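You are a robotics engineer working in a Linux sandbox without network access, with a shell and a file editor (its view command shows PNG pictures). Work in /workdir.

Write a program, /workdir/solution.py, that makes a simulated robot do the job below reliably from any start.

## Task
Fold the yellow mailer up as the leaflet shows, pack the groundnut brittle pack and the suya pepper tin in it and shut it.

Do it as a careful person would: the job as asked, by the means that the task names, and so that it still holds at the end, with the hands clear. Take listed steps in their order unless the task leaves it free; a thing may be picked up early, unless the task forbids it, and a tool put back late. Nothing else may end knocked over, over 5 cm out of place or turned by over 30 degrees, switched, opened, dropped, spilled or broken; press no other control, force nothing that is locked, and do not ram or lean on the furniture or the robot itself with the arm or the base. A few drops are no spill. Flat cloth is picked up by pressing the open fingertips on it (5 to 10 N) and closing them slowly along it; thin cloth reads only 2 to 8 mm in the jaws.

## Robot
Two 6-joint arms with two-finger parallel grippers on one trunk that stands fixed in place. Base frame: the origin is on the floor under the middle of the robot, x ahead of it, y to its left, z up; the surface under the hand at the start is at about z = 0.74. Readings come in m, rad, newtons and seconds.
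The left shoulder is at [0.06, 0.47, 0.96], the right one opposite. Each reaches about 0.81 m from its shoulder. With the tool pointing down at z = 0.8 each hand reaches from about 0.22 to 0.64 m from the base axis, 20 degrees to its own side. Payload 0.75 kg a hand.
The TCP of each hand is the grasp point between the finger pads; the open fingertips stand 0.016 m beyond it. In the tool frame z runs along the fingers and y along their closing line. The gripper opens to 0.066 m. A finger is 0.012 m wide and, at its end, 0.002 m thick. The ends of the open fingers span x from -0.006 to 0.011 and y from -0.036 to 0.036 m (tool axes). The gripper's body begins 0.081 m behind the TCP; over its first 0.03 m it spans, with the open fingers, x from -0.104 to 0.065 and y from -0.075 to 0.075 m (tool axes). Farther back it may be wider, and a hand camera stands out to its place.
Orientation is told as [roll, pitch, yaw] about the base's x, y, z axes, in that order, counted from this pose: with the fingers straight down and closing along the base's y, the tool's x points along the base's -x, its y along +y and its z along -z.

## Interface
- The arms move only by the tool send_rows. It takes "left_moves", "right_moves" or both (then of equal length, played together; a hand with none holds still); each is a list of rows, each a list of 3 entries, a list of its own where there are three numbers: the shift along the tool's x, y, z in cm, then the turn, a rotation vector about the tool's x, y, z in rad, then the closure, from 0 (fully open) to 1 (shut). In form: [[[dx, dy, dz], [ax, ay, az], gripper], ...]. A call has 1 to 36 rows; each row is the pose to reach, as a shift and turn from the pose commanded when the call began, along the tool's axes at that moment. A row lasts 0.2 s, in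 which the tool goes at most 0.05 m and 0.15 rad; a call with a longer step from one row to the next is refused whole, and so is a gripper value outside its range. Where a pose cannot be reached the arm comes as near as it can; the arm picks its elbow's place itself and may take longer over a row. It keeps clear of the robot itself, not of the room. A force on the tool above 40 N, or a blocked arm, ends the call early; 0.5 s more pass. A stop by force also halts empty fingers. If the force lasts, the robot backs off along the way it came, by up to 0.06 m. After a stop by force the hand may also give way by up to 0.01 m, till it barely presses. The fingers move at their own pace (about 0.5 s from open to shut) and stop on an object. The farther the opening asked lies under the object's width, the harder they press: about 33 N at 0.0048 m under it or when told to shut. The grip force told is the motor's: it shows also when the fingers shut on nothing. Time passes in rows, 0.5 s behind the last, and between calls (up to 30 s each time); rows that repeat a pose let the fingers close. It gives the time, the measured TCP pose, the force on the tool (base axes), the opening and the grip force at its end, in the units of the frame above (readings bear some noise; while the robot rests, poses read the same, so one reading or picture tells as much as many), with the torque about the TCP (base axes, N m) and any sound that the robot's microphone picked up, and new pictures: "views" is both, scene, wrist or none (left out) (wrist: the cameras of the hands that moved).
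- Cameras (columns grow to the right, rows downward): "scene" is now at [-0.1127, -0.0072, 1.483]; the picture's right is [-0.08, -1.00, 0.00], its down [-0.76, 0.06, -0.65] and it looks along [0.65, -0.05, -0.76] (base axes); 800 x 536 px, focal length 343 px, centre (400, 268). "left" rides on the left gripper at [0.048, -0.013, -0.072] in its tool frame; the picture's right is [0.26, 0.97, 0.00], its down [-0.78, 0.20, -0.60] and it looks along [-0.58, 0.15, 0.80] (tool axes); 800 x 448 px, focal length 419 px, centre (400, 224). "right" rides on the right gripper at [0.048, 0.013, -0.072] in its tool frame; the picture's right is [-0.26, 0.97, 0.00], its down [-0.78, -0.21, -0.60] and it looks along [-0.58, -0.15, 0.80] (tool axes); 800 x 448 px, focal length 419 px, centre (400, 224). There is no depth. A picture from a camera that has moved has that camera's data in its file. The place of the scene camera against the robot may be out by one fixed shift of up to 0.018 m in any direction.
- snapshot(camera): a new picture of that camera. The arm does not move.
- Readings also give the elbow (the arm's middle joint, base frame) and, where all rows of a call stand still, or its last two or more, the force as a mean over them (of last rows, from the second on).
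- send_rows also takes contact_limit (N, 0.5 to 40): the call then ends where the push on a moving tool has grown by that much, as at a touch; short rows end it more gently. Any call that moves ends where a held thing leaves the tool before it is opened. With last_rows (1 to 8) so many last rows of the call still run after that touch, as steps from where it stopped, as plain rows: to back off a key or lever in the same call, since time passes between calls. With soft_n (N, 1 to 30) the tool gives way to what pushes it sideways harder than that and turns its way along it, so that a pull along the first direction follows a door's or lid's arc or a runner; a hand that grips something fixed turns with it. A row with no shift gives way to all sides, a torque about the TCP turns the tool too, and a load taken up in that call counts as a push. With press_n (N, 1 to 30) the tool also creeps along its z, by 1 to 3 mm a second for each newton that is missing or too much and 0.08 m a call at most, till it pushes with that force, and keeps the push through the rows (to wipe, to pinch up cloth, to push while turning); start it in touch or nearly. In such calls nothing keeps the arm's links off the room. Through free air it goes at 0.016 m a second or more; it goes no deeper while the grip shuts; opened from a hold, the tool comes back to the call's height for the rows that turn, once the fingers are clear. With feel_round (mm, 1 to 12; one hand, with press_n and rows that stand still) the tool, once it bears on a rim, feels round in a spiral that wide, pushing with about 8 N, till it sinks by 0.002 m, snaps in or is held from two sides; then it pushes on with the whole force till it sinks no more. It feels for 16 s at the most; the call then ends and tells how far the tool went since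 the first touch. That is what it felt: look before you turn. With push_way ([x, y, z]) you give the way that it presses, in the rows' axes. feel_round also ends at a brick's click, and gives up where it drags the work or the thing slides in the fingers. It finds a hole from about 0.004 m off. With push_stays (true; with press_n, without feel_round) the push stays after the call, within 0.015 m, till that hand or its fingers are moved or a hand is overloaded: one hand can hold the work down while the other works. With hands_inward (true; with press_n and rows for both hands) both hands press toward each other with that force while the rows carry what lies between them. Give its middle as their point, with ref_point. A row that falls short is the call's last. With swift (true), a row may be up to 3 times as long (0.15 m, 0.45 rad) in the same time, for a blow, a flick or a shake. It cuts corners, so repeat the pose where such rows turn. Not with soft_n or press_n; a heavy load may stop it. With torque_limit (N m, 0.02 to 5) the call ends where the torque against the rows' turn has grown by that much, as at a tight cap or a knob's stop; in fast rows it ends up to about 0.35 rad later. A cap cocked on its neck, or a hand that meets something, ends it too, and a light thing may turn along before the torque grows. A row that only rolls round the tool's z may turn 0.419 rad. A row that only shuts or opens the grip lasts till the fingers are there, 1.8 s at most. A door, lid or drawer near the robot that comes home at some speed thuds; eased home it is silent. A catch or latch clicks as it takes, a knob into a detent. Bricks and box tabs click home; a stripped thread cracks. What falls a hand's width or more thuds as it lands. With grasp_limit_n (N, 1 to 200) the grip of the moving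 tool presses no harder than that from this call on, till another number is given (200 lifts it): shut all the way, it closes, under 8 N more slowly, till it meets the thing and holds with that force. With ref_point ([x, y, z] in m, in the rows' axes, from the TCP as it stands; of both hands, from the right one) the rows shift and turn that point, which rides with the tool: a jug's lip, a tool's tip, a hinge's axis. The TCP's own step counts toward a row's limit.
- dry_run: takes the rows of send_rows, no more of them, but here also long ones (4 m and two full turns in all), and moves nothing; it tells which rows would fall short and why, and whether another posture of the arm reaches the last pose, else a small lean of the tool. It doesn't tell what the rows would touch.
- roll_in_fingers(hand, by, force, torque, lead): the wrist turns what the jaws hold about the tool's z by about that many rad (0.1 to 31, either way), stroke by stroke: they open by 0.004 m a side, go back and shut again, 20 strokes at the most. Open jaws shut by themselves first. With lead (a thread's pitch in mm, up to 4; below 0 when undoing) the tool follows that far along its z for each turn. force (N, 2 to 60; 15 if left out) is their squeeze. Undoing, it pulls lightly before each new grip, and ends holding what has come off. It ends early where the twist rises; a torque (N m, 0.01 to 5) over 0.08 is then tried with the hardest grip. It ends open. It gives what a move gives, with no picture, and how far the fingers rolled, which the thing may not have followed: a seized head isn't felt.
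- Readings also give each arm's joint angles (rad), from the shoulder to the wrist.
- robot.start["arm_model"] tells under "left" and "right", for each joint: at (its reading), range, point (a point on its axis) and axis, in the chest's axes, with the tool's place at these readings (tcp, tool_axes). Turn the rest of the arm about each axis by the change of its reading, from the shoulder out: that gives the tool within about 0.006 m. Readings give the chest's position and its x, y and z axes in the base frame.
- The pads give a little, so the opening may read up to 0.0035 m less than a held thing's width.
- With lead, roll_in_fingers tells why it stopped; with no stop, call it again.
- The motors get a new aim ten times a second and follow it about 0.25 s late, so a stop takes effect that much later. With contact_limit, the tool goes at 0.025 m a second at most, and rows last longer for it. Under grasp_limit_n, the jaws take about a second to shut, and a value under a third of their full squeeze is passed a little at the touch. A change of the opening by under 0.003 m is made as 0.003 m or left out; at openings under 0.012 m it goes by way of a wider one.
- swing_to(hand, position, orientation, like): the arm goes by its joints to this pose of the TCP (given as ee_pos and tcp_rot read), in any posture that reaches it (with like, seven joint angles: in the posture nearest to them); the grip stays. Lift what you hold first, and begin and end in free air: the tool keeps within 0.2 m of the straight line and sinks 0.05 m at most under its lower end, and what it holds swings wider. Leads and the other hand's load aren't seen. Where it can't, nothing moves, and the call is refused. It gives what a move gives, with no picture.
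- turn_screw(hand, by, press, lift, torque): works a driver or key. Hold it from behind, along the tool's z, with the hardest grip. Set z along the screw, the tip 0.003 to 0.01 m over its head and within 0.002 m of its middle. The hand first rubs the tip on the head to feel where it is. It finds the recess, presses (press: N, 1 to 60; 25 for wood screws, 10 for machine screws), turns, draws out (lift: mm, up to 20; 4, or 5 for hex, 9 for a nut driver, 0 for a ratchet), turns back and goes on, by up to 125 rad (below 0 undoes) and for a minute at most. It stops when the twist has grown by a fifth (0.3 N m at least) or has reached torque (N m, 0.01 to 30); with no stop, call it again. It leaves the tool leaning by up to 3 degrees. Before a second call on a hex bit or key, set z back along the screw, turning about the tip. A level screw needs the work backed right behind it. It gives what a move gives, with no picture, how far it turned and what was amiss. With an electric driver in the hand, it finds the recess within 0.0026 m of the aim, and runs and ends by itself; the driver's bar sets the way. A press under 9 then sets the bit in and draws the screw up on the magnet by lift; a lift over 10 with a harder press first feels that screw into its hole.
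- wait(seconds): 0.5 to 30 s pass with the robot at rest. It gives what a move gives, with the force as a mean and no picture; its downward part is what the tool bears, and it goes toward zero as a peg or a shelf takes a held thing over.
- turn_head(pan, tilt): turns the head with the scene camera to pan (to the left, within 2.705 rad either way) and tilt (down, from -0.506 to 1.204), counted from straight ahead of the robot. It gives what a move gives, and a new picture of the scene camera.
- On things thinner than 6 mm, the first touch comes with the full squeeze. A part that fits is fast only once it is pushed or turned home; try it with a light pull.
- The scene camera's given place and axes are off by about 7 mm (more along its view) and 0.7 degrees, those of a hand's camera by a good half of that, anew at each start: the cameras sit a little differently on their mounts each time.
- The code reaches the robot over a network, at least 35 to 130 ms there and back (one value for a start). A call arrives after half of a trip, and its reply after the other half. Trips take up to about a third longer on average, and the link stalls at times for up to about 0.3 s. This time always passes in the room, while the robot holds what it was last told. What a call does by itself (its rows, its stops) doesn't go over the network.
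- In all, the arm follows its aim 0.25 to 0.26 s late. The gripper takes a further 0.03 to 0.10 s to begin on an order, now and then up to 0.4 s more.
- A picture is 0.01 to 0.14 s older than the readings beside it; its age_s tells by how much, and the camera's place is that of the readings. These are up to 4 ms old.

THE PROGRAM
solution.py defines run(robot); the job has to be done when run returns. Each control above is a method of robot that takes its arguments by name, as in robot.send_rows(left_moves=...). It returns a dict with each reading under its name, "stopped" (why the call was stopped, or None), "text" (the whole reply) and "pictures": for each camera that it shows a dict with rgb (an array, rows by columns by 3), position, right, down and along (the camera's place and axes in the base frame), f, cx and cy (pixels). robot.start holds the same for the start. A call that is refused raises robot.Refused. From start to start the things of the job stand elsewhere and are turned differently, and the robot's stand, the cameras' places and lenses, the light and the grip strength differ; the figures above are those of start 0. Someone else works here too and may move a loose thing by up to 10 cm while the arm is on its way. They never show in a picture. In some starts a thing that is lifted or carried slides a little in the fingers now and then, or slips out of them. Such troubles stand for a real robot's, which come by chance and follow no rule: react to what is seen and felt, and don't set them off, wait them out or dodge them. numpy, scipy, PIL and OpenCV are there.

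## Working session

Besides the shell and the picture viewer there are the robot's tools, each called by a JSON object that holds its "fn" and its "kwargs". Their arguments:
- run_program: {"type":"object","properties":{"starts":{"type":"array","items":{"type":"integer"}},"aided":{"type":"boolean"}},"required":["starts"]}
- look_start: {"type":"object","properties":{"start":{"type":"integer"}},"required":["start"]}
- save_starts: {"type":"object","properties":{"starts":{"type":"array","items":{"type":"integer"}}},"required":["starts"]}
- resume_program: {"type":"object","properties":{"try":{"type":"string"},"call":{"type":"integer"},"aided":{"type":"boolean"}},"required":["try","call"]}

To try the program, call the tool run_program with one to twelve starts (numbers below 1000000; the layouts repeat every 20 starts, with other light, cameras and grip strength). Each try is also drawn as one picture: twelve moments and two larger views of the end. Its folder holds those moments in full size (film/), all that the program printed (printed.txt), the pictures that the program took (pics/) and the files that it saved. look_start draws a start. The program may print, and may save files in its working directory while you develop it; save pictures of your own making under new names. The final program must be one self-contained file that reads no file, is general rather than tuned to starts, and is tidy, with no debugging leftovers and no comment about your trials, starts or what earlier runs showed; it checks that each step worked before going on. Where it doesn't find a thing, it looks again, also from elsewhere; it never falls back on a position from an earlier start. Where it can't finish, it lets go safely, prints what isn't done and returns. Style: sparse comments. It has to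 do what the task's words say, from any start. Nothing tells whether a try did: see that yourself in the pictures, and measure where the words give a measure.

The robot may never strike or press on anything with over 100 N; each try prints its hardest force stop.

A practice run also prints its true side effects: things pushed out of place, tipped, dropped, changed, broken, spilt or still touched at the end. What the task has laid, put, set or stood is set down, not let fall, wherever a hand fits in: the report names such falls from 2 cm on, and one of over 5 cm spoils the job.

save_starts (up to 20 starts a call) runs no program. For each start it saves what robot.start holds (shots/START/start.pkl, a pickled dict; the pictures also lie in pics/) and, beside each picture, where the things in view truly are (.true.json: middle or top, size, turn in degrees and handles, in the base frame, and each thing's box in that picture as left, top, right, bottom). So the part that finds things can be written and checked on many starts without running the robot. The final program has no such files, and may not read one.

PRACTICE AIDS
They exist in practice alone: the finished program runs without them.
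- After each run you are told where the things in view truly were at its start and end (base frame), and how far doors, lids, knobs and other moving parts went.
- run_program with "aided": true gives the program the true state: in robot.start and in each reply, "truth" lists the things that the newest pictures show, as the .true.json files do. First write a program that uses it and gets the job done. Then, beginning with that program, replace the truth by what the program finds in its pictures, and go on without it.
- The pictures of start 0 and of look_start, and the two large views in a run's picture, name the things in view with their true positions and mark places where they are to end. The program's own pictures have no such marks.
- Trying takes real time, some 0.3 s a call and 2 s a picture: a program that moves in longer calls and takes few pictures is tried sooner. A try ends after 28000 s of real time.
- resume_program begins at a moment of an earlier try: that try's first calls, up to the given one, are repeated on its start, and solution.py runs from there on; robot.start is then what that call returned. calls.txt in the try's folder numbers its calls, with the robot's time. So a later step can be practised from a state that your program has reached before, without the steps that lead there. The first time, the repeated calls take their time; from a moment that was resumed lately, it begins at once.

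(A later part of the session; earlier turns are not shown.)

```bash
cd /workdir && cat src/d_fold.py
```

```text
# ---------------------------------------------------------------- folding the tray

BLANK_DISTANCE = 354
TRAY_DISTANCE = 362


class Hinge:
    """A crease that lies on the table: a point of it, and the way that its panel lies from it when flat."""

    def __init__(self, point, out):
        self.point, self.out = vec(*point, CARD / 2), out

    def radial(self, angle):
        return self.out * cos(angle) + Z * sin(angle)

    def normal(self, angle):
        return self.radial(angle + 90)

    def at(self, angle, radius, behind=CARD / 2):
        return self.point + radius * self.radial(angle) - behind * self.normal(angle)


def side_creases(arm):
    return {arm.name + " outer wall": (0, 93), arm.name + " wall top": (0, 95), arm.name + " inner wall": (0, 110)}


class Folder(Watcher):
    """The steps from the flat blank to the open tray."""

    def __init__(self, robot):
        super().__init__(robot)
        self.curled, self.rolled = set(), set()

    def work_place(self, distance):
        """The lid toward the far side, and the middle so far ahead of the robot by its own reckoning."""
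        return Place(distance + np.mean([arm.misread(vec(distance, 0, TABLE))[0] for arm in self.arms]), 0, -90)

    def choose_place(self):
        """The best place to work at that keeps the blank clear of the leaflet."""
        distances = leaflet_distances(self.scene())
        rim = edge_samples(BLANK, 8.0)[0]
        rim = np.c_[rim, np.zeros(len(rim))]
        best = self.work_place(BLANK_DISTANCE).values

        def cost(shift):
            clearance = distances(Place(*(best + shift)).points(rim)).min()
            return np.sum((shift / vec(6, 20, 5)) ** 2) + max(0, 15 - clearance)

        return Place(*(best + min(product((-4, 0), range(-60, 61, 10), range(-8, 9, 2)), key=cost)))

    def lies_at(self, goal, slack=1.0):
        """The mailer may lie a little too far off, but hardly too near: the hands would meet the robot's body."""
        miss = self.box.values - goal.values
        return miss[0] > -max(6, 3 * slack) and (np.abs(miss) < slack * vec(7, 12, 3)).all()

    def bring_to(self, goal, slack, step):
        """Steps the mailer to the goal. If it will not lie there exactly, near it is good enough."""
        try:
            self.until(lambda: self.lies_at(goal, slack), {}, step, goal, tries=6)
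        except Failed:
            if not self.lies_at(goal, 3):
                raise

    def drag(self, tracks):
        """Takes the card along under the fingertips."""
        paths = {}
        for arm, track in tracks.items():
            way = track[-1][0] - track[0][0]
            paths[arm] = [To(load=4 * way / max(np.linalg.norm(way), 15) - 15 * Z)] + [To(*pose) for pose in track[1:]]
        self.move(paths, step=10, rest=2)

    def slide(self, goal):
        """Both hands press on the flat blank and slide it toward the goal."""
        start = self.box
        change = (goal.values - start.values) * [1.12, 1.12, 1.2]
        change /= max(1, abs(change[2]) / 40, np.linalg.norm(change[:2]) / 190)
        places = [Place(*(start.values + f * change)) for f in np.linspace(0, 1, 7)]
        tracks = {}
        for arm in self.arms:
            def cost(track):
                reach = np.linalg.norm((track - arm.points[0])[:, :2], axis=1).max()
                return max(reach, 480) + 4 * max(0, 275 - track[:, 0].min())

            flat = self.angles["front wall"] < 10
            spots = ((131, 0), (122, 90), (122, -90), (112, 185)) if flat else ((185, 0), (185, 30))
            track = min((np.array([place.at(-arm.side * x, y, 4.5) for place in places]) for x, y in spots), key=cost)
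            tracks[arm] = [(p, arm.slanted(p)) for p in track]
        self.move({arm: [To(track[0][0] + 60 * Z, track[0][1], 1.0), To(track[0][0] + 8 * Z)]
                   for arm, track in tracks.items()}, step=40, swivel=8, views="scene")
        self.confirm()
        self.move({arm: [To(track[0][0]), To(load=-10 * Z)] for arm, track in tracks.items()}, step=6)
        self.drag(tracks)
        self.box = Place(*(start.values + change / 1.15))
        self.move({arm: [To(load=0 * Z), To(arm.aim[0] + 30 * Z)] for arm in self.arms}, step=20)

    def straighten(self, slack=1.8):
        """Brings the mailer to its place of work, as long as both side flaps lie flat."""
        if max(self.angles[arm.name + " outer wall"] for arm in self.arms) < 10:
            self.bring_to(self.goal, slack, self.slide)

    def place_blank(self):
        self.goal = self.choose_place()
        LOG("goal", self.goal.values)  #DBG
        self.straighten(1.0)

    def pin(self, arm, x, y, force, lean, via=(30, 0, 125)):
        """Holds the mailer down on the table with the shut fingertips."""
        at, way, hand = self.frame(arm)
        arm.finger = 0
        self.go(arm, To(at(x, y, 12) + way(via), hand(*lean), 1.0), step=40, swivel=8, views="both")
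        self.confirm()
        self.go(arm, To(at(x, y, 12)), step=35)
        self.go(arm, To(at(x, y, 4.5)), To(load=-force * Z), step=6)

    def unpin(self, arm):
        p, R = arm.aim
        self.go(arm, To(load=0 * Z), To(p + 15 * Z), To(p - 130 * R[:, 2]), step=30)

    def pinch_card(self, *arms):
        self.move({arm: [To(grip=1.0)] for arm in arms}, rest=3)
        if not all(0.8 < arm.width < 6 for arm in arms):
            raise Stopped("the card is not in the fingers")

    def catch_edge(self, arm, x, y):
        """Sets the outer finger against a flat panel's edge, so that a quick lift takes the edge along by friction."""
        at, way, hand = self.frame(arm)
        arm.choose_finger(hand(10, 0, -90), way(X))
        over = [To(at(x + 7, y, 120), hand(10, 0, -90), 0.0, 0 * Z)] if arm.aim[0][2] > TABLE + 60 else []
        self.go(arm, *over, To(at(x + 7, y, 8), hand(10, 0, -90)), step=35, swivel=8)
        self.go(arm, To(at(x + 7, y, 0)), To(load=-3 * Z), To(at(x, y, 0)), To(load=way(-6, 0, -3)), step=4, rest=1)
        for relief in (1, 4):
            if (arm.pose()[0] - arm.aim[0]) @ way(X) > 3.5:
                self.go(arm, To(load=way(-6, 0, relief)), step=4, rest=1)

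    def pry_front_ear(self, arm):
        at, way, _ = self.frame(arm)
        hinge, name = Hinge((95, -86), X), arm.name + " front ear"
        for _ in range(4):
            self.catch_edge(arm, 148.8, -86)
            self.go(arm, *[To(at(hinge.at(a, 53.8)), load=-6 * way(hinge.radial(a))) for a in (20, 40)], step=48)
            self.go(arm, To(load=0 * Z), To(at(hinge.at(40, 64))), To(at(159, -86, 35)), step=15, views="both")
            self.look({name: (-3, 36)})
            if self.angles[name] > 9:
                return
        raise Stopped("the ear does not come up")

    def raise_front_wall(self, arm, other):
        """The wall's crease is too stiff to be pried, so a finger goes in under its ear and lifts it from below."""
        self.straighten()
        at, way, _ = self.frame(arm)
        hinge, back = Hinge((0, -59), -Y), vec(sin(58) * cos(16), sin(58) * sin(16), cos(58))
        tool = lambda a: axes(-way(back), -arm.side * way(hinge.normal(a)))
        under = lambda a, x: at(hinge.at(a, 50) + x * X)
        push = lambda a, up, inward: way(up * hinge.normal(a) - inward * X)
        self.pin(other, -10, -35, 20, (32, 17, 180))
        if self.angles["front wall"] < 22:
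            if self.angles[arm.name + " front ear"] < 9:
                self.pry_front_ear(arm)
            arm.finger = arm.side
            self.go(arm, To(at(162, -90, 35), tool(0), 0.0), To(at(160, -90, 6)))
            self.go(arm, To(at(140, -97, 5)), To(at(104, -108, 5)), step=10)
            self.go(arm, To(at(96, -109, 4.5), load=push(0, 4, 5)), To(at(88, -109, 7), load=push(0, 7, 8)),
                    To(under(15, 84), tool(15), load=push(15, 7, 4)), step=5, rest=1)
            self.angles["front wall"], steps = 45, (30, 45, 60, 75, 90)
            self.move({arm: [To(under(a, 82), tool(a), load=push(a, 4, 2)) for a in steps],
                       other: [To(load=way(0, -3 * sin(a), -20)) for a in steps]}, step=9, rest=1)
            self.go(arm, To(under(70, 82), tool(70), load=0 * Z), To(under(50, 82), tool(50)),
                    To(under(33, 86), tool(40)), To(under(28, 100) + 30 * way(back)), To(under(28, 175) + 10 * Z),
                    step=18)
        arm.finger, wall = arm.side, self.angles["front wall"]
        on_ear = lambda x, behind: at(hinge.at(wall, 42, behind) + x * X)
        self.go(arm, To(on_ear(172, -45), tool(wall), 0.0), To(on_ear(134, -28)), swivel=8)
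        self.go(arm, To(on_ear(132, 10), load=push(wall, -1, 0)), step=10, rest=2)
        self.go(arm, To(on_ear(136, -25), load=0 * Z), To(on_ear(170, -60)))
        self.angles.update({"front wall": wall - 10, arm.name + " front ear": 5})
        self.unpin(other)

    def crease_front_wall(self, arm, other):
        """Folds the wall far over and holds it there, so that it springs back no farther than upright."""
        self.straighten()
        at, way, hand = self.frame(arm)
        hinge = Hinge((24, -59), -Y)
        self.pin(other, -15, 74, 15, (36, 8, 180), via=(40, -10, 100))
        wall = min(self.angles["front wall"], 80)
        before = at(hinge.at(wall, 64, 16) - 8 * Y)
        self.go(arm, To(vec(*before[:2], TABLE + 120), hand(12, 10, -90), 1.0), To(before), step=30, swivel=8)
        self.angles.update({"front wall": 90, "left front ear": -10, "right front ear": -10})
        course = ((wall, 64, 16, 1), (max(wall, 60), 57, 13, 3), (85, 49, 8, 4), (105, 50, 5, 6), (125, 52, 4, 6),
                  (140, 52, 3, 6), (152, 52, 2, 7))
        self.move({arm: [To(at(hinge.at(a, r, behind)), hand(15, -15, -90) if a > 90 else None,
                            load=force * way(hinge.normal(a)))
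                         for a, r, behind, force in course],
                   other: [To(load=way(0, -4 * sin(a), -15)) for a, *_ in course]}, step=6, rest=2)
        self.wait(20)
        LOG.snap(self)  #DBG
        self.go(arm, *[To(at(hinge.at(a, 54, 6)), load=0 * Z) for a in (135, 110, 90, 70)],
                To(at(hinge.at(70, 104))), step=18)
        self.unpin(other)

    def near_and_far(self):
        """The arms, the one that reaches the back wall better first."""
        return sorted(self.arms, key=lambda arm: np.linalg.norm(self.box.at(0, 90, 0) - arm.points[1]))

    def front_wall(self):
        arm, other = self.arms[::-1] if self.box.values[2] > -91 else self.arms
        ear = arm.name + " front ear"
        self.until(lambda: self.angles["front wall"] > 22 and self.angles[ear] < 11,
                   {"front wall": (0, 70), ear: (-15, 60)}, self.raise_front_wall, arm, other)
        unsure = {"front wall": (22, 112), ear: (-45, 10), other.name + " front ear": (-45, 5)}
        self.until(lambda: self.angles["front wall"] > 81, unsure, self.crease_front_wall, *self.near_and_far()[::-1])

    def clamp_front_wall(self, arm):
        """Straddles the front wall, presses its foot on the table and grips it upright."""
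        at, _, hand = self.frame(arm)
        R = hand(20, -2, 180)
        top = lambda: at(35, -59 - 45 * cos(self.angles["front wall"]), 45)
        self.go(arm, To(top() - 70 * R[:, 2] + 20 * Z, R, 0.45), step=40, swivel=8, views="both")
        self.confirm()
        self.go(arm, To(top() - 15 * R[:, 2]), step=35)
        self.go(arm, To(at(42, -60, 25)), To(at(35, -59.5, 10), grip=0.86), step=12, rest=2)
        self.go(arm, To(at(35, -59.5, 4.5)), To(load=-6 * Z), To(grip=1.0), step=6, rest=2)
        self.go(arm, To(load=-18 * Z), step=8)

    def crease_front_ear(self, arm, seconds):
        """One finger leads the ear round, and both then press it flat against the wall."""
        at, way, hand = self.frame(arm)
        arm.choose_finger(hand(20, 0, 180), way(Y))
        start = min(-38, self.angles[arm.name + " front ear"] - 28)
        x, y = 95 + 47 * cos(start), -59 + 47 * sin(start)
        self.go(arm, To(at(x + 28, y, 110), hand(20, 0, 180), 0.75), To(at(x, y, 25)), step=35, swivel=8)
        self.angles[arm.name + " front ear"] = 90
        self.go(arm, To(at(132, -86, 25)), To(at(130, -62, 25), grip=0.3), To(at(120, -35, 25), grip=0.21),
                To(at(98, -18, 25), load=way(-X)), To(at(72, -24, 25)), To(at(62, -36, 25), load=-1.5 * way(Y)),
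                step=12, rest=1)
        self.go(arm, To(at(62, -53, 25), grip=0.85, load=0 * Z), step=12, rest=4)
        self.wait(seconds)
        self.go(arm, To(at(62, -36, 25), grip=0.21), To(at(75, -22, 25)), To(at(100, -18, 25)), To(at(118, -22, 25)),
                To(at(150, -22, 110)), step=18)

    def crease_back_ear(self, arm, seconds):
        """Pries the ear up and folds it flat onto the back wall, which still lies on the table."""
        at, way, hand = self.frame(arm)
        hinge = Hinge((95, 86), X)
        self.catch_edge(arm, 148.8, 86)
        self.angles[arm.name + " back ear"] = 90
        self.go(arm, *[To(at(hinge.at(a, 53.8)), load=-6 * way(hinge.radial(a))) for a in (20, 40)],
                To(at(hinge.at(58, 45)), hand(16, 0, -90), load=-3 * way(X)),
                To(at(hinge.at(80, 39)), hand(22, 0, -90), load=1.5 * way(hinge.normal(80))), step=48, swivel=8.5)
        self.go(arm, *[To(at(hinge.at(a, 36)), load=2 * way(hinge.normal(a))) for a in (105, 130, 150, 168)],
                step=12, rest=3)
        self.wait(seconds)
        self.go(arm, *[To(at(hinge.at(a, 37)), load=0 * Z) for a in (150, 125, 100, 75)],
                To(at(hinge.at(72, 40) + [20, 0, 100])), step=18)

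    def crease_ears(self, arm, other):
        self.straighten()
        self.clamp_front_wall(other)
        for name, crease in ((arm.name + " front ear", self.crease_front_ear),
                             (arm.name + " back ear", self.crease_back_ear)):
            if self.angles[name] < 82:
                crease(arm, 15 * (self.angles[name] > 60))
        p, R = other.aim
        self.go(other, To(load=0 * Z), step=10, rest=1)
        self.go(other, To(grip=0.6), step=5, rest=2)
        self.go(other, To(p + 6 * Z), To(p - 130 * R[:, 2]))

    def ears(self):
        for arm, other in ((self.right, self.left), (self.left, self.right)):
            ears = {arm.name + " front ear": (-45, 120), arm.name + " back ear": (0, 120)}
            self.until(lambda: min(self.angles[ear] for ear in ears) >= 82, {**ears, "front wall": (70, 105)},
                       self.crease_ears, arm, other)

    def raise_back_wall(self, arm):
        """Takes the wall up by its ear, in several grasps, and stays there pressing the mailer on the table."""
        at, way, hand = self.frame(arm)
        spot = lambda a: at(Hinge((95, 59), Y).at(a, 33, -36))
        for grasp in range(4):
            start = self.angles["back wall"]
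            leans = np.arange(min(61 - start, 18), -40, -1)
            lean = next((a for a in leans if arm.reach(spot(start) + 35 * Z, hand(0, a, 90)) < 570), leans[-1])
            arc = lambda a, down=3: (spot(a), hand(0, lean + start - a, 90), 3 * unit(spot(a + 1) - spot(a)) - down * Z)
            tool = lambda a: arc(a)[1]
            if not grasp:
                self.go(arm, To(spot(start) + way(25, -10, 85), hand(12, lean - 10, 90), 0.6), step=35, swivel=8)
            self.go(arm, To(spot(start) + 35 * Z, tool(start), 0.6, 0 * Z), To(spot(start)), step=25, swivel=8)
            self.pinch_card(arm)
            ends = np.linspace(start, min(94, start + lean + 52), 30)
            end = ends[max(0, self.free_poses(arm, [arc(a + 1, 18 if a == 94 else 3) for a in ends]) - 1)]
            LOG("arc", start, lean, end)  #DBG
            self.go(arm, *[To(p, R, load=load) for p, R, load in map(arc, np.linspace(start, end, 5)[1:])],
                    step=8, swivel=4, rest=1)
            if end == 94:
                self.angles["back wall"] = 92
                return self.go(arm, To(load=-18 * Z), step=8, rest=1)
            self.wait(15 * (grasp > 1))
            sprung = 0.53 * end - 8
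            self.go(arm, *[To(spot(a), tool(a), load=0 * Z) for a in np.linspace(end, sprung + 3, 3)[1:]], step=12)
            self.go(arm, To(grip=0.6), rest=2)
            self.go(arm, To(spot(sprung) + 40 * Z), views="scene")
            self.angles["back wall"] = sprung
            self.look({"back wall": (sprung - 25, sprung + 20)})
        raise Stopped("the back wall does not stay up")

    def nod(self, arm, degrees, force):
        """Turns the hand that holds the back wall about that wall's crease."""
        (p, R), pivot, Q = arm.aim, self.box.at(0, 59, CARD / 2), turn(self.box.R @ X, degrees)
        self.go(arm, To(pivot + Q @ (p - pivot), Q @ R, load=-force * Z), step=10, rest=1)

    def bend_lid_back(self, arm):
        """Upright, the lid and its wings would stand in the way of the side walls."""
        at, way, hand = self.frame(arm)
        spot = lambda a, before=1.5: at(30, 57 + 158 * sin(a) - before * cos(a), 66 + 158 * cos(a) + before * sin(a))
        self.go(arm, To(spot(0, 40) + 60 * way(X), hand(15, -42, 90), 1.0, 0 * Z), To(spot(0, 25)), step=35, swivel=8)
        self.go(arm, *[To(spot(a), load=2.5 * unit(spot(a + 1) - spot(a))) for a in np.linspace(0, 32, 4)],
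                step=14, rest=2)
        self.go(arm, To(spot(10), load=0 * Z), To(spot(0, 35)), To(spot(0, 40) + 120 * way(X)), step=30)
        self.angles["lid"] = -14

    def scoop_side(self, arm, holder):
        """The holder lifts the mailer a little, so that a finger gets under the side flap and stands it up."""
        at, way, hand = self.frame(arm)
        hinge, (p, R), load = Hinge((98.2, 0), X), holder.aim, holder.load
        arm.choose_finger(hand(56, 0, -90), way(X))
        self.go(arm, To(at(275, 10, 90), hand(56, 0, -90), 0.0), To(at(252, 20, 7)), step=30, swivel=8)
        self.go(holder, To(load=0 * Z), To(p + 13 * Z, turn(np.cross(way(X), Z), 3) @ R), step=10, rest=2)
        LOG.snap(self)  #DBG
        self.go(arm, To(at(212, 20, 7)), To(at(hinge.at(12, 114, 0) + 20 * Y)), step=12)
        self.go(holder, To(p, R), To(load=load), step=8, rest=1)
        LOG.snap(self)  #DBG
        self.go(arm, To(at(hinge.at(25, 110, 0) + 10 * Y)), To(at(hinge.at(45, 106, 0))),
                To(at(hinge.at(65, 106, 0)), hand(45, 0, -90)), To(at(108, 0, 110)),
                To(at(88, 0, 112), load=-3 * way(X)), To(at(72, 0, 106), load=way(-4, 0, -2)), step=15, rest=1)
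        LOG.snap(self)  #DBG
        self.go(arm, To(at(90, 0, 112), load=0 * Z), To(at(148, 0, 100)), To(at(185, 0, 85)), To(at(250, 0, 80)),
                views="both")
        self.angles.update({arm.name + " outer wall": 42, arm.name + " wall top": 10})

    def raise_side(self, arm, holder):
        name = arm.name + " outer wall"
        LOG.mark(self, "flap_" + arm.name)  #DBG
        for _ in range(4):
            if self.angles[name] > 22:
                return
            self.scoop_side(arm, holder)
            self.look({name: (0, 70), arm.name + " wall top": (0, 25)})
        raise Stopped("the side flap does not stay up")

    def roll_side(self, arm, holder, curled):
        """The inner finger rolls the flap over the ears and down; a curled flap needs the outer one behind it too."""
        at, way, hand = self.frame(arm)
        spot, push = lambda x, z: at(x, -5, z), lambda x, z: way(x, 0, z)
        arm.choose_finger(hand(45, 0, -90), -way(X))
        self.go(arm, To(spot(250, 110), hand(45, 0, -90), 0.09), To(spot(228, 70)), step=30, swivel=8)
        self.go(arm, To(spot(178, 60)), To(spot(150, 72)), To(spot(125, 82)), To(spot(100, 85), load=push(-3, 0)),
                step=15, rest=1)
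        if curled:
            self.go(arm, To(spot(58, 87)), step=10, rest=1)
            self.go(arm, To(spot(79, 67), grip=0.55, load=push(-3, -10)), step=8, rest=1)
        else:
            self.go(arm, To(spot(88, 85), load=push(-7, -2)), To(spot(82, 80), load=push(-7, -6)), step=10, rest=1)
            self.go(arm, To(spot(83, 72), load=push(-3, -14)), step=8)
        if holder:
            self.nod(holder, -4.5, 5)
        self.go(arm, To(spot(82, 61), load=push(0, -15)), step=8, rest=2)
        self.wait(20)
        LOG.snap(self)  #DBG
        self.go(arm, To(spot(72, 57), hand(26, -11, -90), 0.09, push(-3, -8)),
                To(spot(60, 49), hand(11, -24, -90), 0.09, push(-1, -5)),
                To(spot(59, 36), hand(3, -28, -90), 0.2, push(0, -2)),
                To(spot(66, 24), hand(0, -28, -90), 0.4, push(0, -1)),
                To(spot(76, 12), grip=0.55, load=0 * Z), step=9, rest=2)
        self.angles.update({arm.name + " outer wall": 90, arm.name + " wall top": 82, arm.name + " inner wall": 97})

    def seat_tabs(self, arm, holder, heard):
        """Pinches the rolled wall, so that its tabs stand over the slots, and strokes it down till they click."""
        at, _, hand = self.frame(arm)
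        R = hand(0, -28, -90)
        arm.finger = 0
        LOG.mark(self, arm.name)  #DBG
        for force in (6, 7, 8, 10, 12):
            self.go(arm, To(at(93, -5, 17), grip=1.0), step=30, rest=5)
            LOG.side(arm, 'pinch')  #DBG
            self.go(arm, To(), rest=3, grasp_limit_n=5)
            self.go(arm, To(at(94, -5, 13), load=-force * Z), step=4, rest=2)
            LOG.side(arm, 'stroke')  #DBG
            self.go(arm, To(at(94, -5, 18), grip=0.68, load=0 * Z), step=8, rest=2, grasp_limit_n=200)
            if self.clicks > heard:
                break
        else:
            raise Stopped("the tabs do not click")
        self.go(holder, To(load=0 * Z), To(grip=0.6), step=12, rest=2)
        self.go(holder, To(holder.aim[0] - 110 * holder.aim[1][:, 2]), step=30)
        self.go(arm, To(at(94, -5, 18) - 20 * R[:, 2], grip=0.55), To(at(94, -5, 18) - 95 * R[:, 2]), step=20)

    def fold_side(self, arm, holder, at_back_wall):
        """After a mishap the working hand alone leaves and begins anew: the sprung wall would hang on in its jaws."""
        heard, hold = self.clicks, To(*holder.aim, load=holder.load)
        for _ in range(3):
            try:
                self.raise_side(arm, holder)
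                curled = arm in self.curled
                self.curled.add(arm)
                self.roll_side(arm, holder if at_back_wall else None, curled)
                return self.seat_tabs(arm, holder, heard)
            except Stopped as reason:
                LOG("STOPPED side", reason)  #DBG
                self.withdraw(arm)
            if self.clicks > heard or holder.width < 0.8:
                break
            self.go(holder, hold, step=8, views="scene")
            self.look(side_creases(arm))
        raise Stopped("the side wall is not rolled in")

    def level(self, arm, tilt):
        """With its back wall half up the mailer tips backward. A finger on the side flap lays it flat again."""
        at, _, hand = self.frame(arm)
        spot = lambda a: at(Hinge((150, 59), -Y).at(a, 50, -3))
        arm.finger = 0
        self.go(arm, To(spot(tilt) + 90 * Z, hand(20, 0, 45), 1.0), To(spot(tilt + 20)), step=35, swivel=8)
        self.go(arm, *[To(spot(a)) for a in np.linspace(tilt, 0, 4)], To(load=-10 * Z), step=6)

    def first_side(self, arm, other):
        begun = self.angles["back wall"] > 15
        tilt, self.angles["base"] = self.angles["base"], 0
        if self.angles["back wall"] > 35:
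            self.goal = self.work_place(TRAY_DISTANCE)
        if begun:
            self.level(other, tilt)
        else:
            self.straighten()
        self.pin(arm, 38, 24, 20, (20, -24, 90), via=(40, -50, 125))
        if begun:
            self.drag({a: [a.aim, (self.goal.points(self.box.local(a.aim[0])), a.aim[1])] for a in self.arms})
            self.move({a: [To(a.pose()[0], load=-10 * Z)] for a in self.arms}, step=10)
            self.go(arm, To(load=-20 * Z), step=10)
            self.unpin(other)
            self.look()
        self.raise_back_wall(other)
        self.unpin(arm)
        if self.angles["lid"] > -8:
            self.rest(arm)
            self.bend_lid_back(arm)
        self.rest(arm, views="scene")
        self.look({"back wall": (80, 102), "lid": (-30, 6)})
        self.fold_side(arm, other, at_back_wall=True)

    def second_side(self, arm, other):
        self.grip_side(other)
        self.go(other, To(load=-16 * Z), step=8)
        self.fold_side(arm, other, at_back_wall=False)

    def roll_in(self, arm, other, step, unsure):
        def attempt():
            heard = self.clicks
            try:
                step(arm, other)
            finally:
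                if self.clicks > heard:
                    self.rolled.add(arm)
                    unsure.clear()
                    square = "front wall", "back wall", arm.name + " front ear", arm.name + " back ear"
                    self.angles.update(dict.fromkeys(square, 90), base=0)

        unsure.update(side_creases(arm))
        self.until(lambda: arm in self.rolled, unsure, attempt, tries=4)

    def back_and_side(self):
        self.roll_in(*self.near_and_far()[::-1], self.first_side,
                     {"base": (0, 60), "back wall": (0, 100), "lid": (-30, 6)})

    def other_side(self):
        self.place_tray()
        self.roll_in(*sorted(self.arms, key=lambda arm: arm in self.rolled), self.second_side, {"lid": (-30, 6)})

    def grip_side(self, arm):
        at, _, hand = self.frame(arm)
        arm.finger = 0
        self.go(arm, To(at(94, -8, 115), hand(2, -22, -90), 0.5), step=35, swivel=8, views="both")
        self.confirm()
        self.go(arm, To(at(94, -8, 48)), step=20)
        self.go(arm, To(grip=1.0), rest=3)
        if not 4 < arm.width < 16:
            raise Stopped("the side wall is not in the fingers")

    def shift_tray(self, arm, goal):
        """Takes the tray by a finished side wall and slides it."""
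        at, _, hand = self.frame(arm)
        self.grip_side(arm)
        self.box = goal
        self.go(arm, To(at(94, -8, 49), hand(2, -22, -90)), step=10, rest=2)
        self.go(arm, To(grip=0.5), rest=2)
        self.go(arm, To(at(94, -8, 115)))

    def place_tray(self):
        arm = max(self.arms, key=lambda arm: arm in self.rolled)
        self.bring_to(self.work_place(TRAY_DISTANCE), 1.4, partial(self.shift_tray, arm))
```

```bash
cd /workdir && cat > m410.py <<'E'
import cv2, numpy as np, sys
d=sys.argv[1]; out=[]
for n in sys.argv[2:]:
    im=cv2.imread(f'{d}/pics/{n}.png')
    im=im[90:350,205:595] if 'scene' in n else cv2.resize(im,(390,260))
    cv2.putText(im,n,(4,18),0,0.6,(255,255,255),2); out.append(im)
while len(out)%3: out.append(out[0]*0)
cv2.imwrite('m1.png',np.vstack([np.hstack(out[i:i+3]) for i in range(0,len(out),3)]))
E
python3 m410.py runs/101_start410 243_scene 244_scene 250_scene 251_scene 253_left 260_scene 261_scene 263_left 273_scene 280_scene 291_scene 305_scene; cat src/b2_fit.py src/b3_goods.py
```

```text
# ---------------------------------------------------------------- the mailer as it is being folded

NAMES = list(PANELS)
FLAT = np.full((880, 1000), -1, np.int8)
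for _k, _name in enumerate(NAMES):
    cv2.fillPoly(FLAT, [np.int32((np.array(PANELS[_name][3]) + [250, 130]) * 32 - 8)], _k, shift=4)
RIMS = [edge_samples(np.array(PANELS[name][3], float), 4.0) for name in NAMES]


def family(name):
    """A panel and all that hang on it."""
    return [name] + [n for child in NAMES if PANELS[child][0] == name for n in family(child)]


def placed(place, angles):
    return {name: (place.R @ R, place.origin + place.R @ t) for name, (R, t) in fold(angles).items()}


def cast(view, frames, pixels, behind=None):
    """For each pixel, the number of the panel that it shows (-1: none, -2: a cut edge) and its distance."""
    rays = np.c_[(pixels - view.centre) / view.f, np.ones(len(pixels))] @ view.R
    shown, depth = (a.copy() for a in behind) if behind else (np.full(len(pixels), -1), np.full(len(pixels), np.inf))
    for name, (R, t) in frames.items():
        k, eye, way = NAMES.index(name), R.T @ (view.t - t), R.T @ rays.T
        near = CARD * (eye[2] > CARD / 2)
        for z, label in ((near, k), (CARD - near, -2)):
            s = (z - eye[2]) / (way[2] + 1e-9)
            hit = FLAT[np.clip((eye[1] + 130 + s * way[1]) * 2, 0, 879).astype(int),
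                       np.clip((eye[0] + 250 + s * way[0]) * 2, 0, 999).astype(int)] == k
            hit &= (s > 0) & (s < depth)
            shown[hit], depth[hit] = label, s[hit]
    return shown, depth


def mismatch(view, pixels, shown):
    """How badly these pixels agree with the panels that they should show."""
    card, shade = (image[pixels[:, 1], pixels[:, 0]] for image in (view.card, view.shade))
    yellow, other = np.maximum(card, 0), np.maximum(-card, 0)
    mean = np.bincount(shown + 2, yellow * shade) / (np.bincount(shown + 2, yellow) + 1e-6)
    uneven = np.minimum(np.abs(shade - mean[shown + 2]) / 0.4, 1)
    return np.where(shown == -1, yellow, 0.6 * yellow * uneven + other * np.where(shown == -2, 0.3, 1)).sum()


def pixels_round(view, points, count):
    """About so many evenly spread pixels that cover these points."""
    corners = view.project(points[view.depth(points) > 20]).reshape(-1, 2)
    size = np.array(view.card.shape[::-1])
    low, high = np.clip(corners.min(0, initial=1e4) - 4, 0, size), np.clip(corners.max(0, initial=-1e4) + 4, 0, size)
    step = max(1.0, np.sqrt(np.prod(np.maximum(high - low, 0)) / count))
    return np.stack(np.meshgrid(*(np.arange(a, b, step).astype(int) for a, b in zip(low, high))), -1).reshape(-1, 2)


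def corners_of(frames, names):
    return np.vstack([np.c_[PANELS[n][3], np.zeros(len(PANELS[n][3]))] @ frames[n][0].T + frames[n][1] for n in names])


def overlap(view, place, angles):
    """How well outline and yellow cover each other, from 0 to 1. Deep shade and card seen edge-on don't count."""
    frames = placed(place, angles)
    corners = corners_of(frames, NAMES)
    pixels = pixels_round(view, np.vstack([corners + 14 * way for way in (X, -X, Y, -Y)]), 12000)
    card, yellow, arms, shade = (image[pixels[:, 1], pixels[:, 0]]
                                 for image in (view.card, view.yellow, view.arms, view.shade))
    shown = cast(view, frames, pixels)[0]
    facing = np.array([abs(R[:, 2] @ unit(view.t - place.origin)) > 0.2 for R, _ in frames.values()])
    plain = facing[shown] & (arms == 0) & (shade > np.median(view.shade) - 0.6)
    right, bare = (shown != -1) & (card > 0), (shown > 0) & (card < 0) & plain
    stray = (shown == -1) & (card > 0) & (yellow > 0.4 * view.level)
    return right.sum() / ((right | bare | stray).sum() + 50)


def search_angle(views, place, angles, name, low, high):
    """The angle of one crease, between these bounds, that agrees best with the pictures."""
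    tried = np.linspace(low, high, 2 + int((high - low) / 3))
    moving = family(name)
    frames = [placed(place, {**angles, name: a}) for a in tried]
    costs = np.zeros(len(tried))
    for view in views:
        pixels = pixels_round(view, np.vstack([corners_of(f, moving) for f in frames]), 9000)
        if len(pixels):
            behind = cast(view, {n: f for n, f in frames[0].items() if n not in moving}, pixels)
            costs += [mismatch(view, pixels, cast(view, {n: f[n] for n in moving}, pixels, behind)[0]) for f in frames]
    return tried[np.argmin(costs + 0.02 * np.abs(tried - angles[name]))]


def search_place(view, place, angles, reach):
    """The place, within this reach, at which the mailer's outline covers the yellow best."""
    pixels = pixels_round(view, corners_of(placed(place, angles), NAMES), np.inf)
    low, high = pixels.min(0) - 30, pixels.max(0) + 30
    pixels = np.stack(np.meshgrid(*(np.arange(a, b) for a, b in zip(low, high))), -1)
    card = cv2.copyMakeBorder(view.card, *[200] * 4, cv2.BORDER_CONSTANT)
    best = (-np.inf, place)
    for yaw in np.arange(-3, 4) * reach / 12:
        frames = placed(Place(*(place.values + [0, 0, yaw])), angles)
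        shape = (cast(view, frames, pixels.reshape(-1, 2))[0] != -1).reshape(pixels.shape[:2]).astype(np.float32)
        r = int(reach / 2.4)
        area = card[low[1] + 200 - r:high[1] + 200 + r, low[0] + 200 - r:high[0] + 200 + r]
        _, score, _, at = cv2.minMaxLoc(cv2.matchTemplate(area, shape, cv2.TM_CCORR))
        if score > best[0]:
            middle = view.on_plane(view.project(place.origin) + at - r, TABLE)[0]
            best = score, Place(*middle[:2], place.values[2] + yaw)
    return best[1]


def edge_equations(view, place, angles, reach):
    """For the panels' edges in sight: how each moves with the place and the angles, and how far off it is seen."""
    frames = placed(place, angles)
    points, along, outward, owner = [], [], [], []
    for k, (R, t) in enumerate(frames[name] for name in NAMES):
        flat, way = RIMS[k]
        points.append(np.c_[flat, np.full(len(flat), CARD * ((view.t - t) @ R[:, 2] > CARD / 2))] @ R.T + t)
        along.append(way @ R[:, :2].T)
        outward.append(np.cross(along[-1], R[:, 2]))
        owner.append(np.full(len(flat), k))
    points, along, outward, owner = map(np.concatenate, (points, along, outward, owner))
    pixels, normals = view.across(points, along, outward)
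    own, beyond = (cast(view, frames, pixels + s * normals)[0] for s in (-1.2, 0.5))
    facing = np.array([frames[name][0][:, 2] for name in NAMES])
    flush = (beyond >= 0) & (np.abs((facing[beyond] * facing[owner]).sum(1)) > 0.9)
    seen = (own == owner) & ~flush & view.inside(pixels) & (view.depth(points) > 30)
    points, along, owner, pixels, normals, beyond = (a[seen] for a in (points, along, owner, pixels, normals, beyond))
    offset, drop = find_drops(view.yellow, pixels, normals, reach, 0.3 * view.level, view.arms)
    rise_offset, rise = find_drops(-view.yellow, pixels, normals, reach, 0.3 * view.level, view.arms)
    rising = (beyond >= 0) & (rise > drop)
    offset, drop = np.where(rising, rise_offset, offset), np.where(rising, rise, drop)
    weight = np.clip(drop / view.level / 0.25 - 0.3, 0, 1) * np.where(beyond == -1, 1, 0.3)
    weight *= np.linalg.norm(view.project(points + 4 * along) - pixels, axis=1).clip(0, 2) / 2
    motions = [X + 0 * points, Y + 0 * points, np.cross(np.radians(Z), points - place.origin)]
    for name in NAMES:
        (R, t), (_, point, out, _) = frames[name], PANELS[name]
        moved = np.isin(owner, [NAMES.index(n) for n in family(name)])[:, None]
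        motions.append(moved * np.cross(R @ np.radians(np.cross(vec(*out, 0), Z)),
                                        points - t - R @ vec(*point, CARD / 2)))
    return np.array([((view.project(points + m) - pixels) * normals).sum(1) for m in motions]).T, offset, weight


def fit_mailer(views, place, angles, spread):
    """Refines the place and the angles. Gives them, and the share of the edges that then fit in each view."""
    x = first = np.r_[place.values, [angles[name] for name in NAMES]]
    stiffness = 1 / np.r_[10, 10, 3, [spread.get(name, 0.01 if name == "base" else 2) for name in NAMES]] ** 2
    for reach in (4, 3, 2, 2):
        found = []
        for view in views:
            J, offset, weight = edge_equations(view, place, angles, reach * view.zoom)
            found.append((J / view.zoom, offset / view.zoom, weight))
        J, offset, weight = map(np.concatenate, zip(*found))
        d = np.zeros(len(x))
        for _ in range(3):
            w = 0.5 * weight / (1 + ((offset - J @ d) / (reach / 3)) ** 2) ** 2
            d = np.linalg.solve(J.T @ (J * w[:, None]) + np.diag(stiffness),
                                J.T @ (w * offset) + stiffness * (first - x))
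        x = x + d
        place, angles = Place(*x[:3]), dict(zip(NAMES, x[3:]))
    shares = [(weight * (np.abs(offset - J @ d) < 0.8)).sum() / (weight.sum() + 5) for J, offset, weight in found]
    return place, angles, shares


def find_mailer(views, place, guesses, unsure):
    """The mailer's place and angles, sought near this place first and then farther off; None if nothing fits."""
    best = (-np.inf, None)
    for reach, angles in product((0, 35, 130), guesses):
        found, angles = place, dict(angles)
        for attempt in range(1 + bool(unsure) + bool(reach)):
            if reach and attempt < 2:
                found = search_place(views[0], found, angles, 35 if attempt else reach)
            for name, bounds in unsure.items():
                angles[name] = search_angle(views, found, angles, name, *bounds)
            found, fitted, edges = fit_mailer(views, found, angles, dict.fromkeys(unsure, 8))
            angles.update({name: fitted[name] for name in unsure})
        areas = np.array([overlap(view, found, angles) for view in views])
        score, votes = np.mean(edges + 3 * areas), vec(2, 1, 1)[:len(views)]
        LOG.fit = getattr(LOG, 'fit', '') + 'r%d q%.2f o%.2f ' % (reach, edges[0], areas[0])  #DBG
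        if votes @ ((areas > 0.74) & (edges + areas > 1.25)) > 1 and score > best[0] + 0.04:
            best = score, (found, angles)
            if votes @ ((areas > 0.85) & (edges + areas > 1.68)) > 1:
                break
    return best[1]


# ---------------------------------------------------------------- the goods and the leaflet

THICK = 19.0


class Good:
    """One of the two things to be packed. Its place's x runs along its length."""

    def __init__(self, name, outline, squeeze, bay):
        self.name, self.squeeze, self.bay = name, squeeze, bay
        self.round, self.width = len(outline) > 4, np.ptp(np.array(outline)[:, 1])
        self.corners = np.array([(x, y, z) for x, y in outline for z in (0, THICK)])
        self.place = self.arm = self.grasp = None

    def colour(self, view, ground):
        """The pixels that show this thing's green, or a red that is redder than what lies at the ground points."""
        red, green, blue = view.soft.transpose(2, 0, 1)
        own = (green > 1.05 * red + 2) & (green > blue + 2)
        if self.round:
            warm = red - blue > 0.2 * red + 6
            pixels = view.project(ground[view.depth(ground) > 20])
            column, row = pixels[view.inside(pixels)].astype(int).T
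            hue, pallor = (green - blue) / np.maximum(red - blue, 1), (green + 5) / (red + 1)
            usual = lambda image, default: np.percentile(np.r_[image[row, column][warm[row, column]], default], 35)
            own = warm & ((hue < 0.8 * usual(hue, 0.35) - 0.05) | (pallor < 0.8 * usual(pallor, 0.65)))
        return cv2.morphologyEx(np.uint8(own), cv2.MORPH_CLOSE, np.ones((2 * view.zoom + 3,) * 2)) > 0

    def find(self, view):
        """The rough place of the biggest patch of this thing's colour over the table, if there is one."""
        table = np.stack(np.meshgrid(np.arange(220, 700, 8), np.arange(-500, 500, 8), TABLE), -1).reshape(-1, 3)
        column, row = np.clip(view.project(table), 0, np.array(view.card.shape[::-1]) - 1).astype(int).T
        own = self.colour(view, table[view.card[row, column] < 0])
        _, _, stats, middles = cv2.connectedComponentsWithStats(np.uint8(own))
        spots = view.on_plane(middles[1:], TABLE + THICK)
        areas = stats[1:, cv2.CC_STAT_AREA] * (view.depth(spots) / view.f) ** 2
        likely = (areas > 300) & (areas < 7000) & (np.abs(spots[:, 0] - 500) < 340) & (np.abs(spots[:, 1]) < 560)
        if likely.any():
            return Place(*spots[np.argmax(areas * likely), :2], 0)

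    def fit(self, view, place, turned=90):
        """Moves the outline onto the thing in the picture. Gives its place and how much of it shows its colour."""
        own = self.colour(view, place.points([(48 * cos(a), 48 * sin(a), 0) for a in range(0, 360, 6)]))
        evidence = np.select([own, view.grey, view.card > 0], [1, 0.3 * (1 - view.arms), -0.3 * self.round], -1)

        def inside(x, image):
            hull = cv2.convexHull(np.float32(view.project(Place(*x).points(self.corners))))[:, 0]
            low = np.clip(hull.min(0).astype(int) - 2, 0, None)
            part = image[low[1]:max(0, int(hull[:, 1].max()) + 3), low[0]:max(0, int(hull[:, 0].max()) + 3)]
            if not part.size:
                return 0.0, 1.0
            mask = cv2.fillConvexPoly(np.zeros(part.shape, np.uint8), np.int32((hull - low) * 16), 255, cv2.LINE_AA, 4)
            return (mask / 255 * part).sum(), cv2.contourArea(hull)

        x = place.values
        turns = [0] if self.round else np.arange(-turned, turned + 1, 15)
        x = max((x + [0, 0, a] for a in turns), key=lambda v: inside(v, evidence)[0])
        for step in (8, 8, 4, 4, 2, 2, 1, 1, 0.5):
            for way in np.eye(3)[:3 - self.round]:
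                x = max((x + k * step * way for k in (0, -1, 1)), key=lambda v: inside(v, evidence)[0])
        return Place(*x), np.divide(*inside(x, own))


def leaflet_distances(view):
    """A function that tells how far points on the table are from the white of the leaflet."""
    cell, low = 4.0, vec(100, -700)
    xs, ys = np.arange(200) * cell + low[0], np.arange(350) * cell + low[1]
    pixels = view.project(np.stack([*np.meshgrid(xs, ys), np.full((len(ys), len(xs)), TABLE)], -1)).astype(np.float32)
    soft = cv2.remap(view.soft, pixels[..., 0], pixels[..., 1], cv2.INTER_LINEAR)
    white = (soft[..., 2] > 0.62 * soft[..., 0]) & (soft[..., 1] > 0.9 * view.level)
    white = np.uint8(white & (xs > 300) & (np.abs(ys[:, None]) < 520))
    count, labels, stats, _ = cv2.connectedComponentsWithStats(cv2.morphologyEx(white, cv2.MORPH_CLOSE,
                                                                                np.ones((3, 3))))
    free = np.ones(white.shape, np.uint8)
    for k in range(1, count):
        if stats[k, cv2.CC_STAT_AREA] * cell ** 2 > 6000:
            cv2.fillConvexPoly(free, cv2.convexHull(np.int32(np.argwhere(labels == k)[:, ::-1])), 0)
    distances = cell * (cv2.distanceTransform(free, cv2.DIST_L2, 5) - cv2.distanceTransform(1 - free, cv2.DIST_L2, 5))
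    return lambda points: map_coordinates(distances, ((points[:, :2] - low) / cell).T[::-1], order=1, mode="nearest")
```

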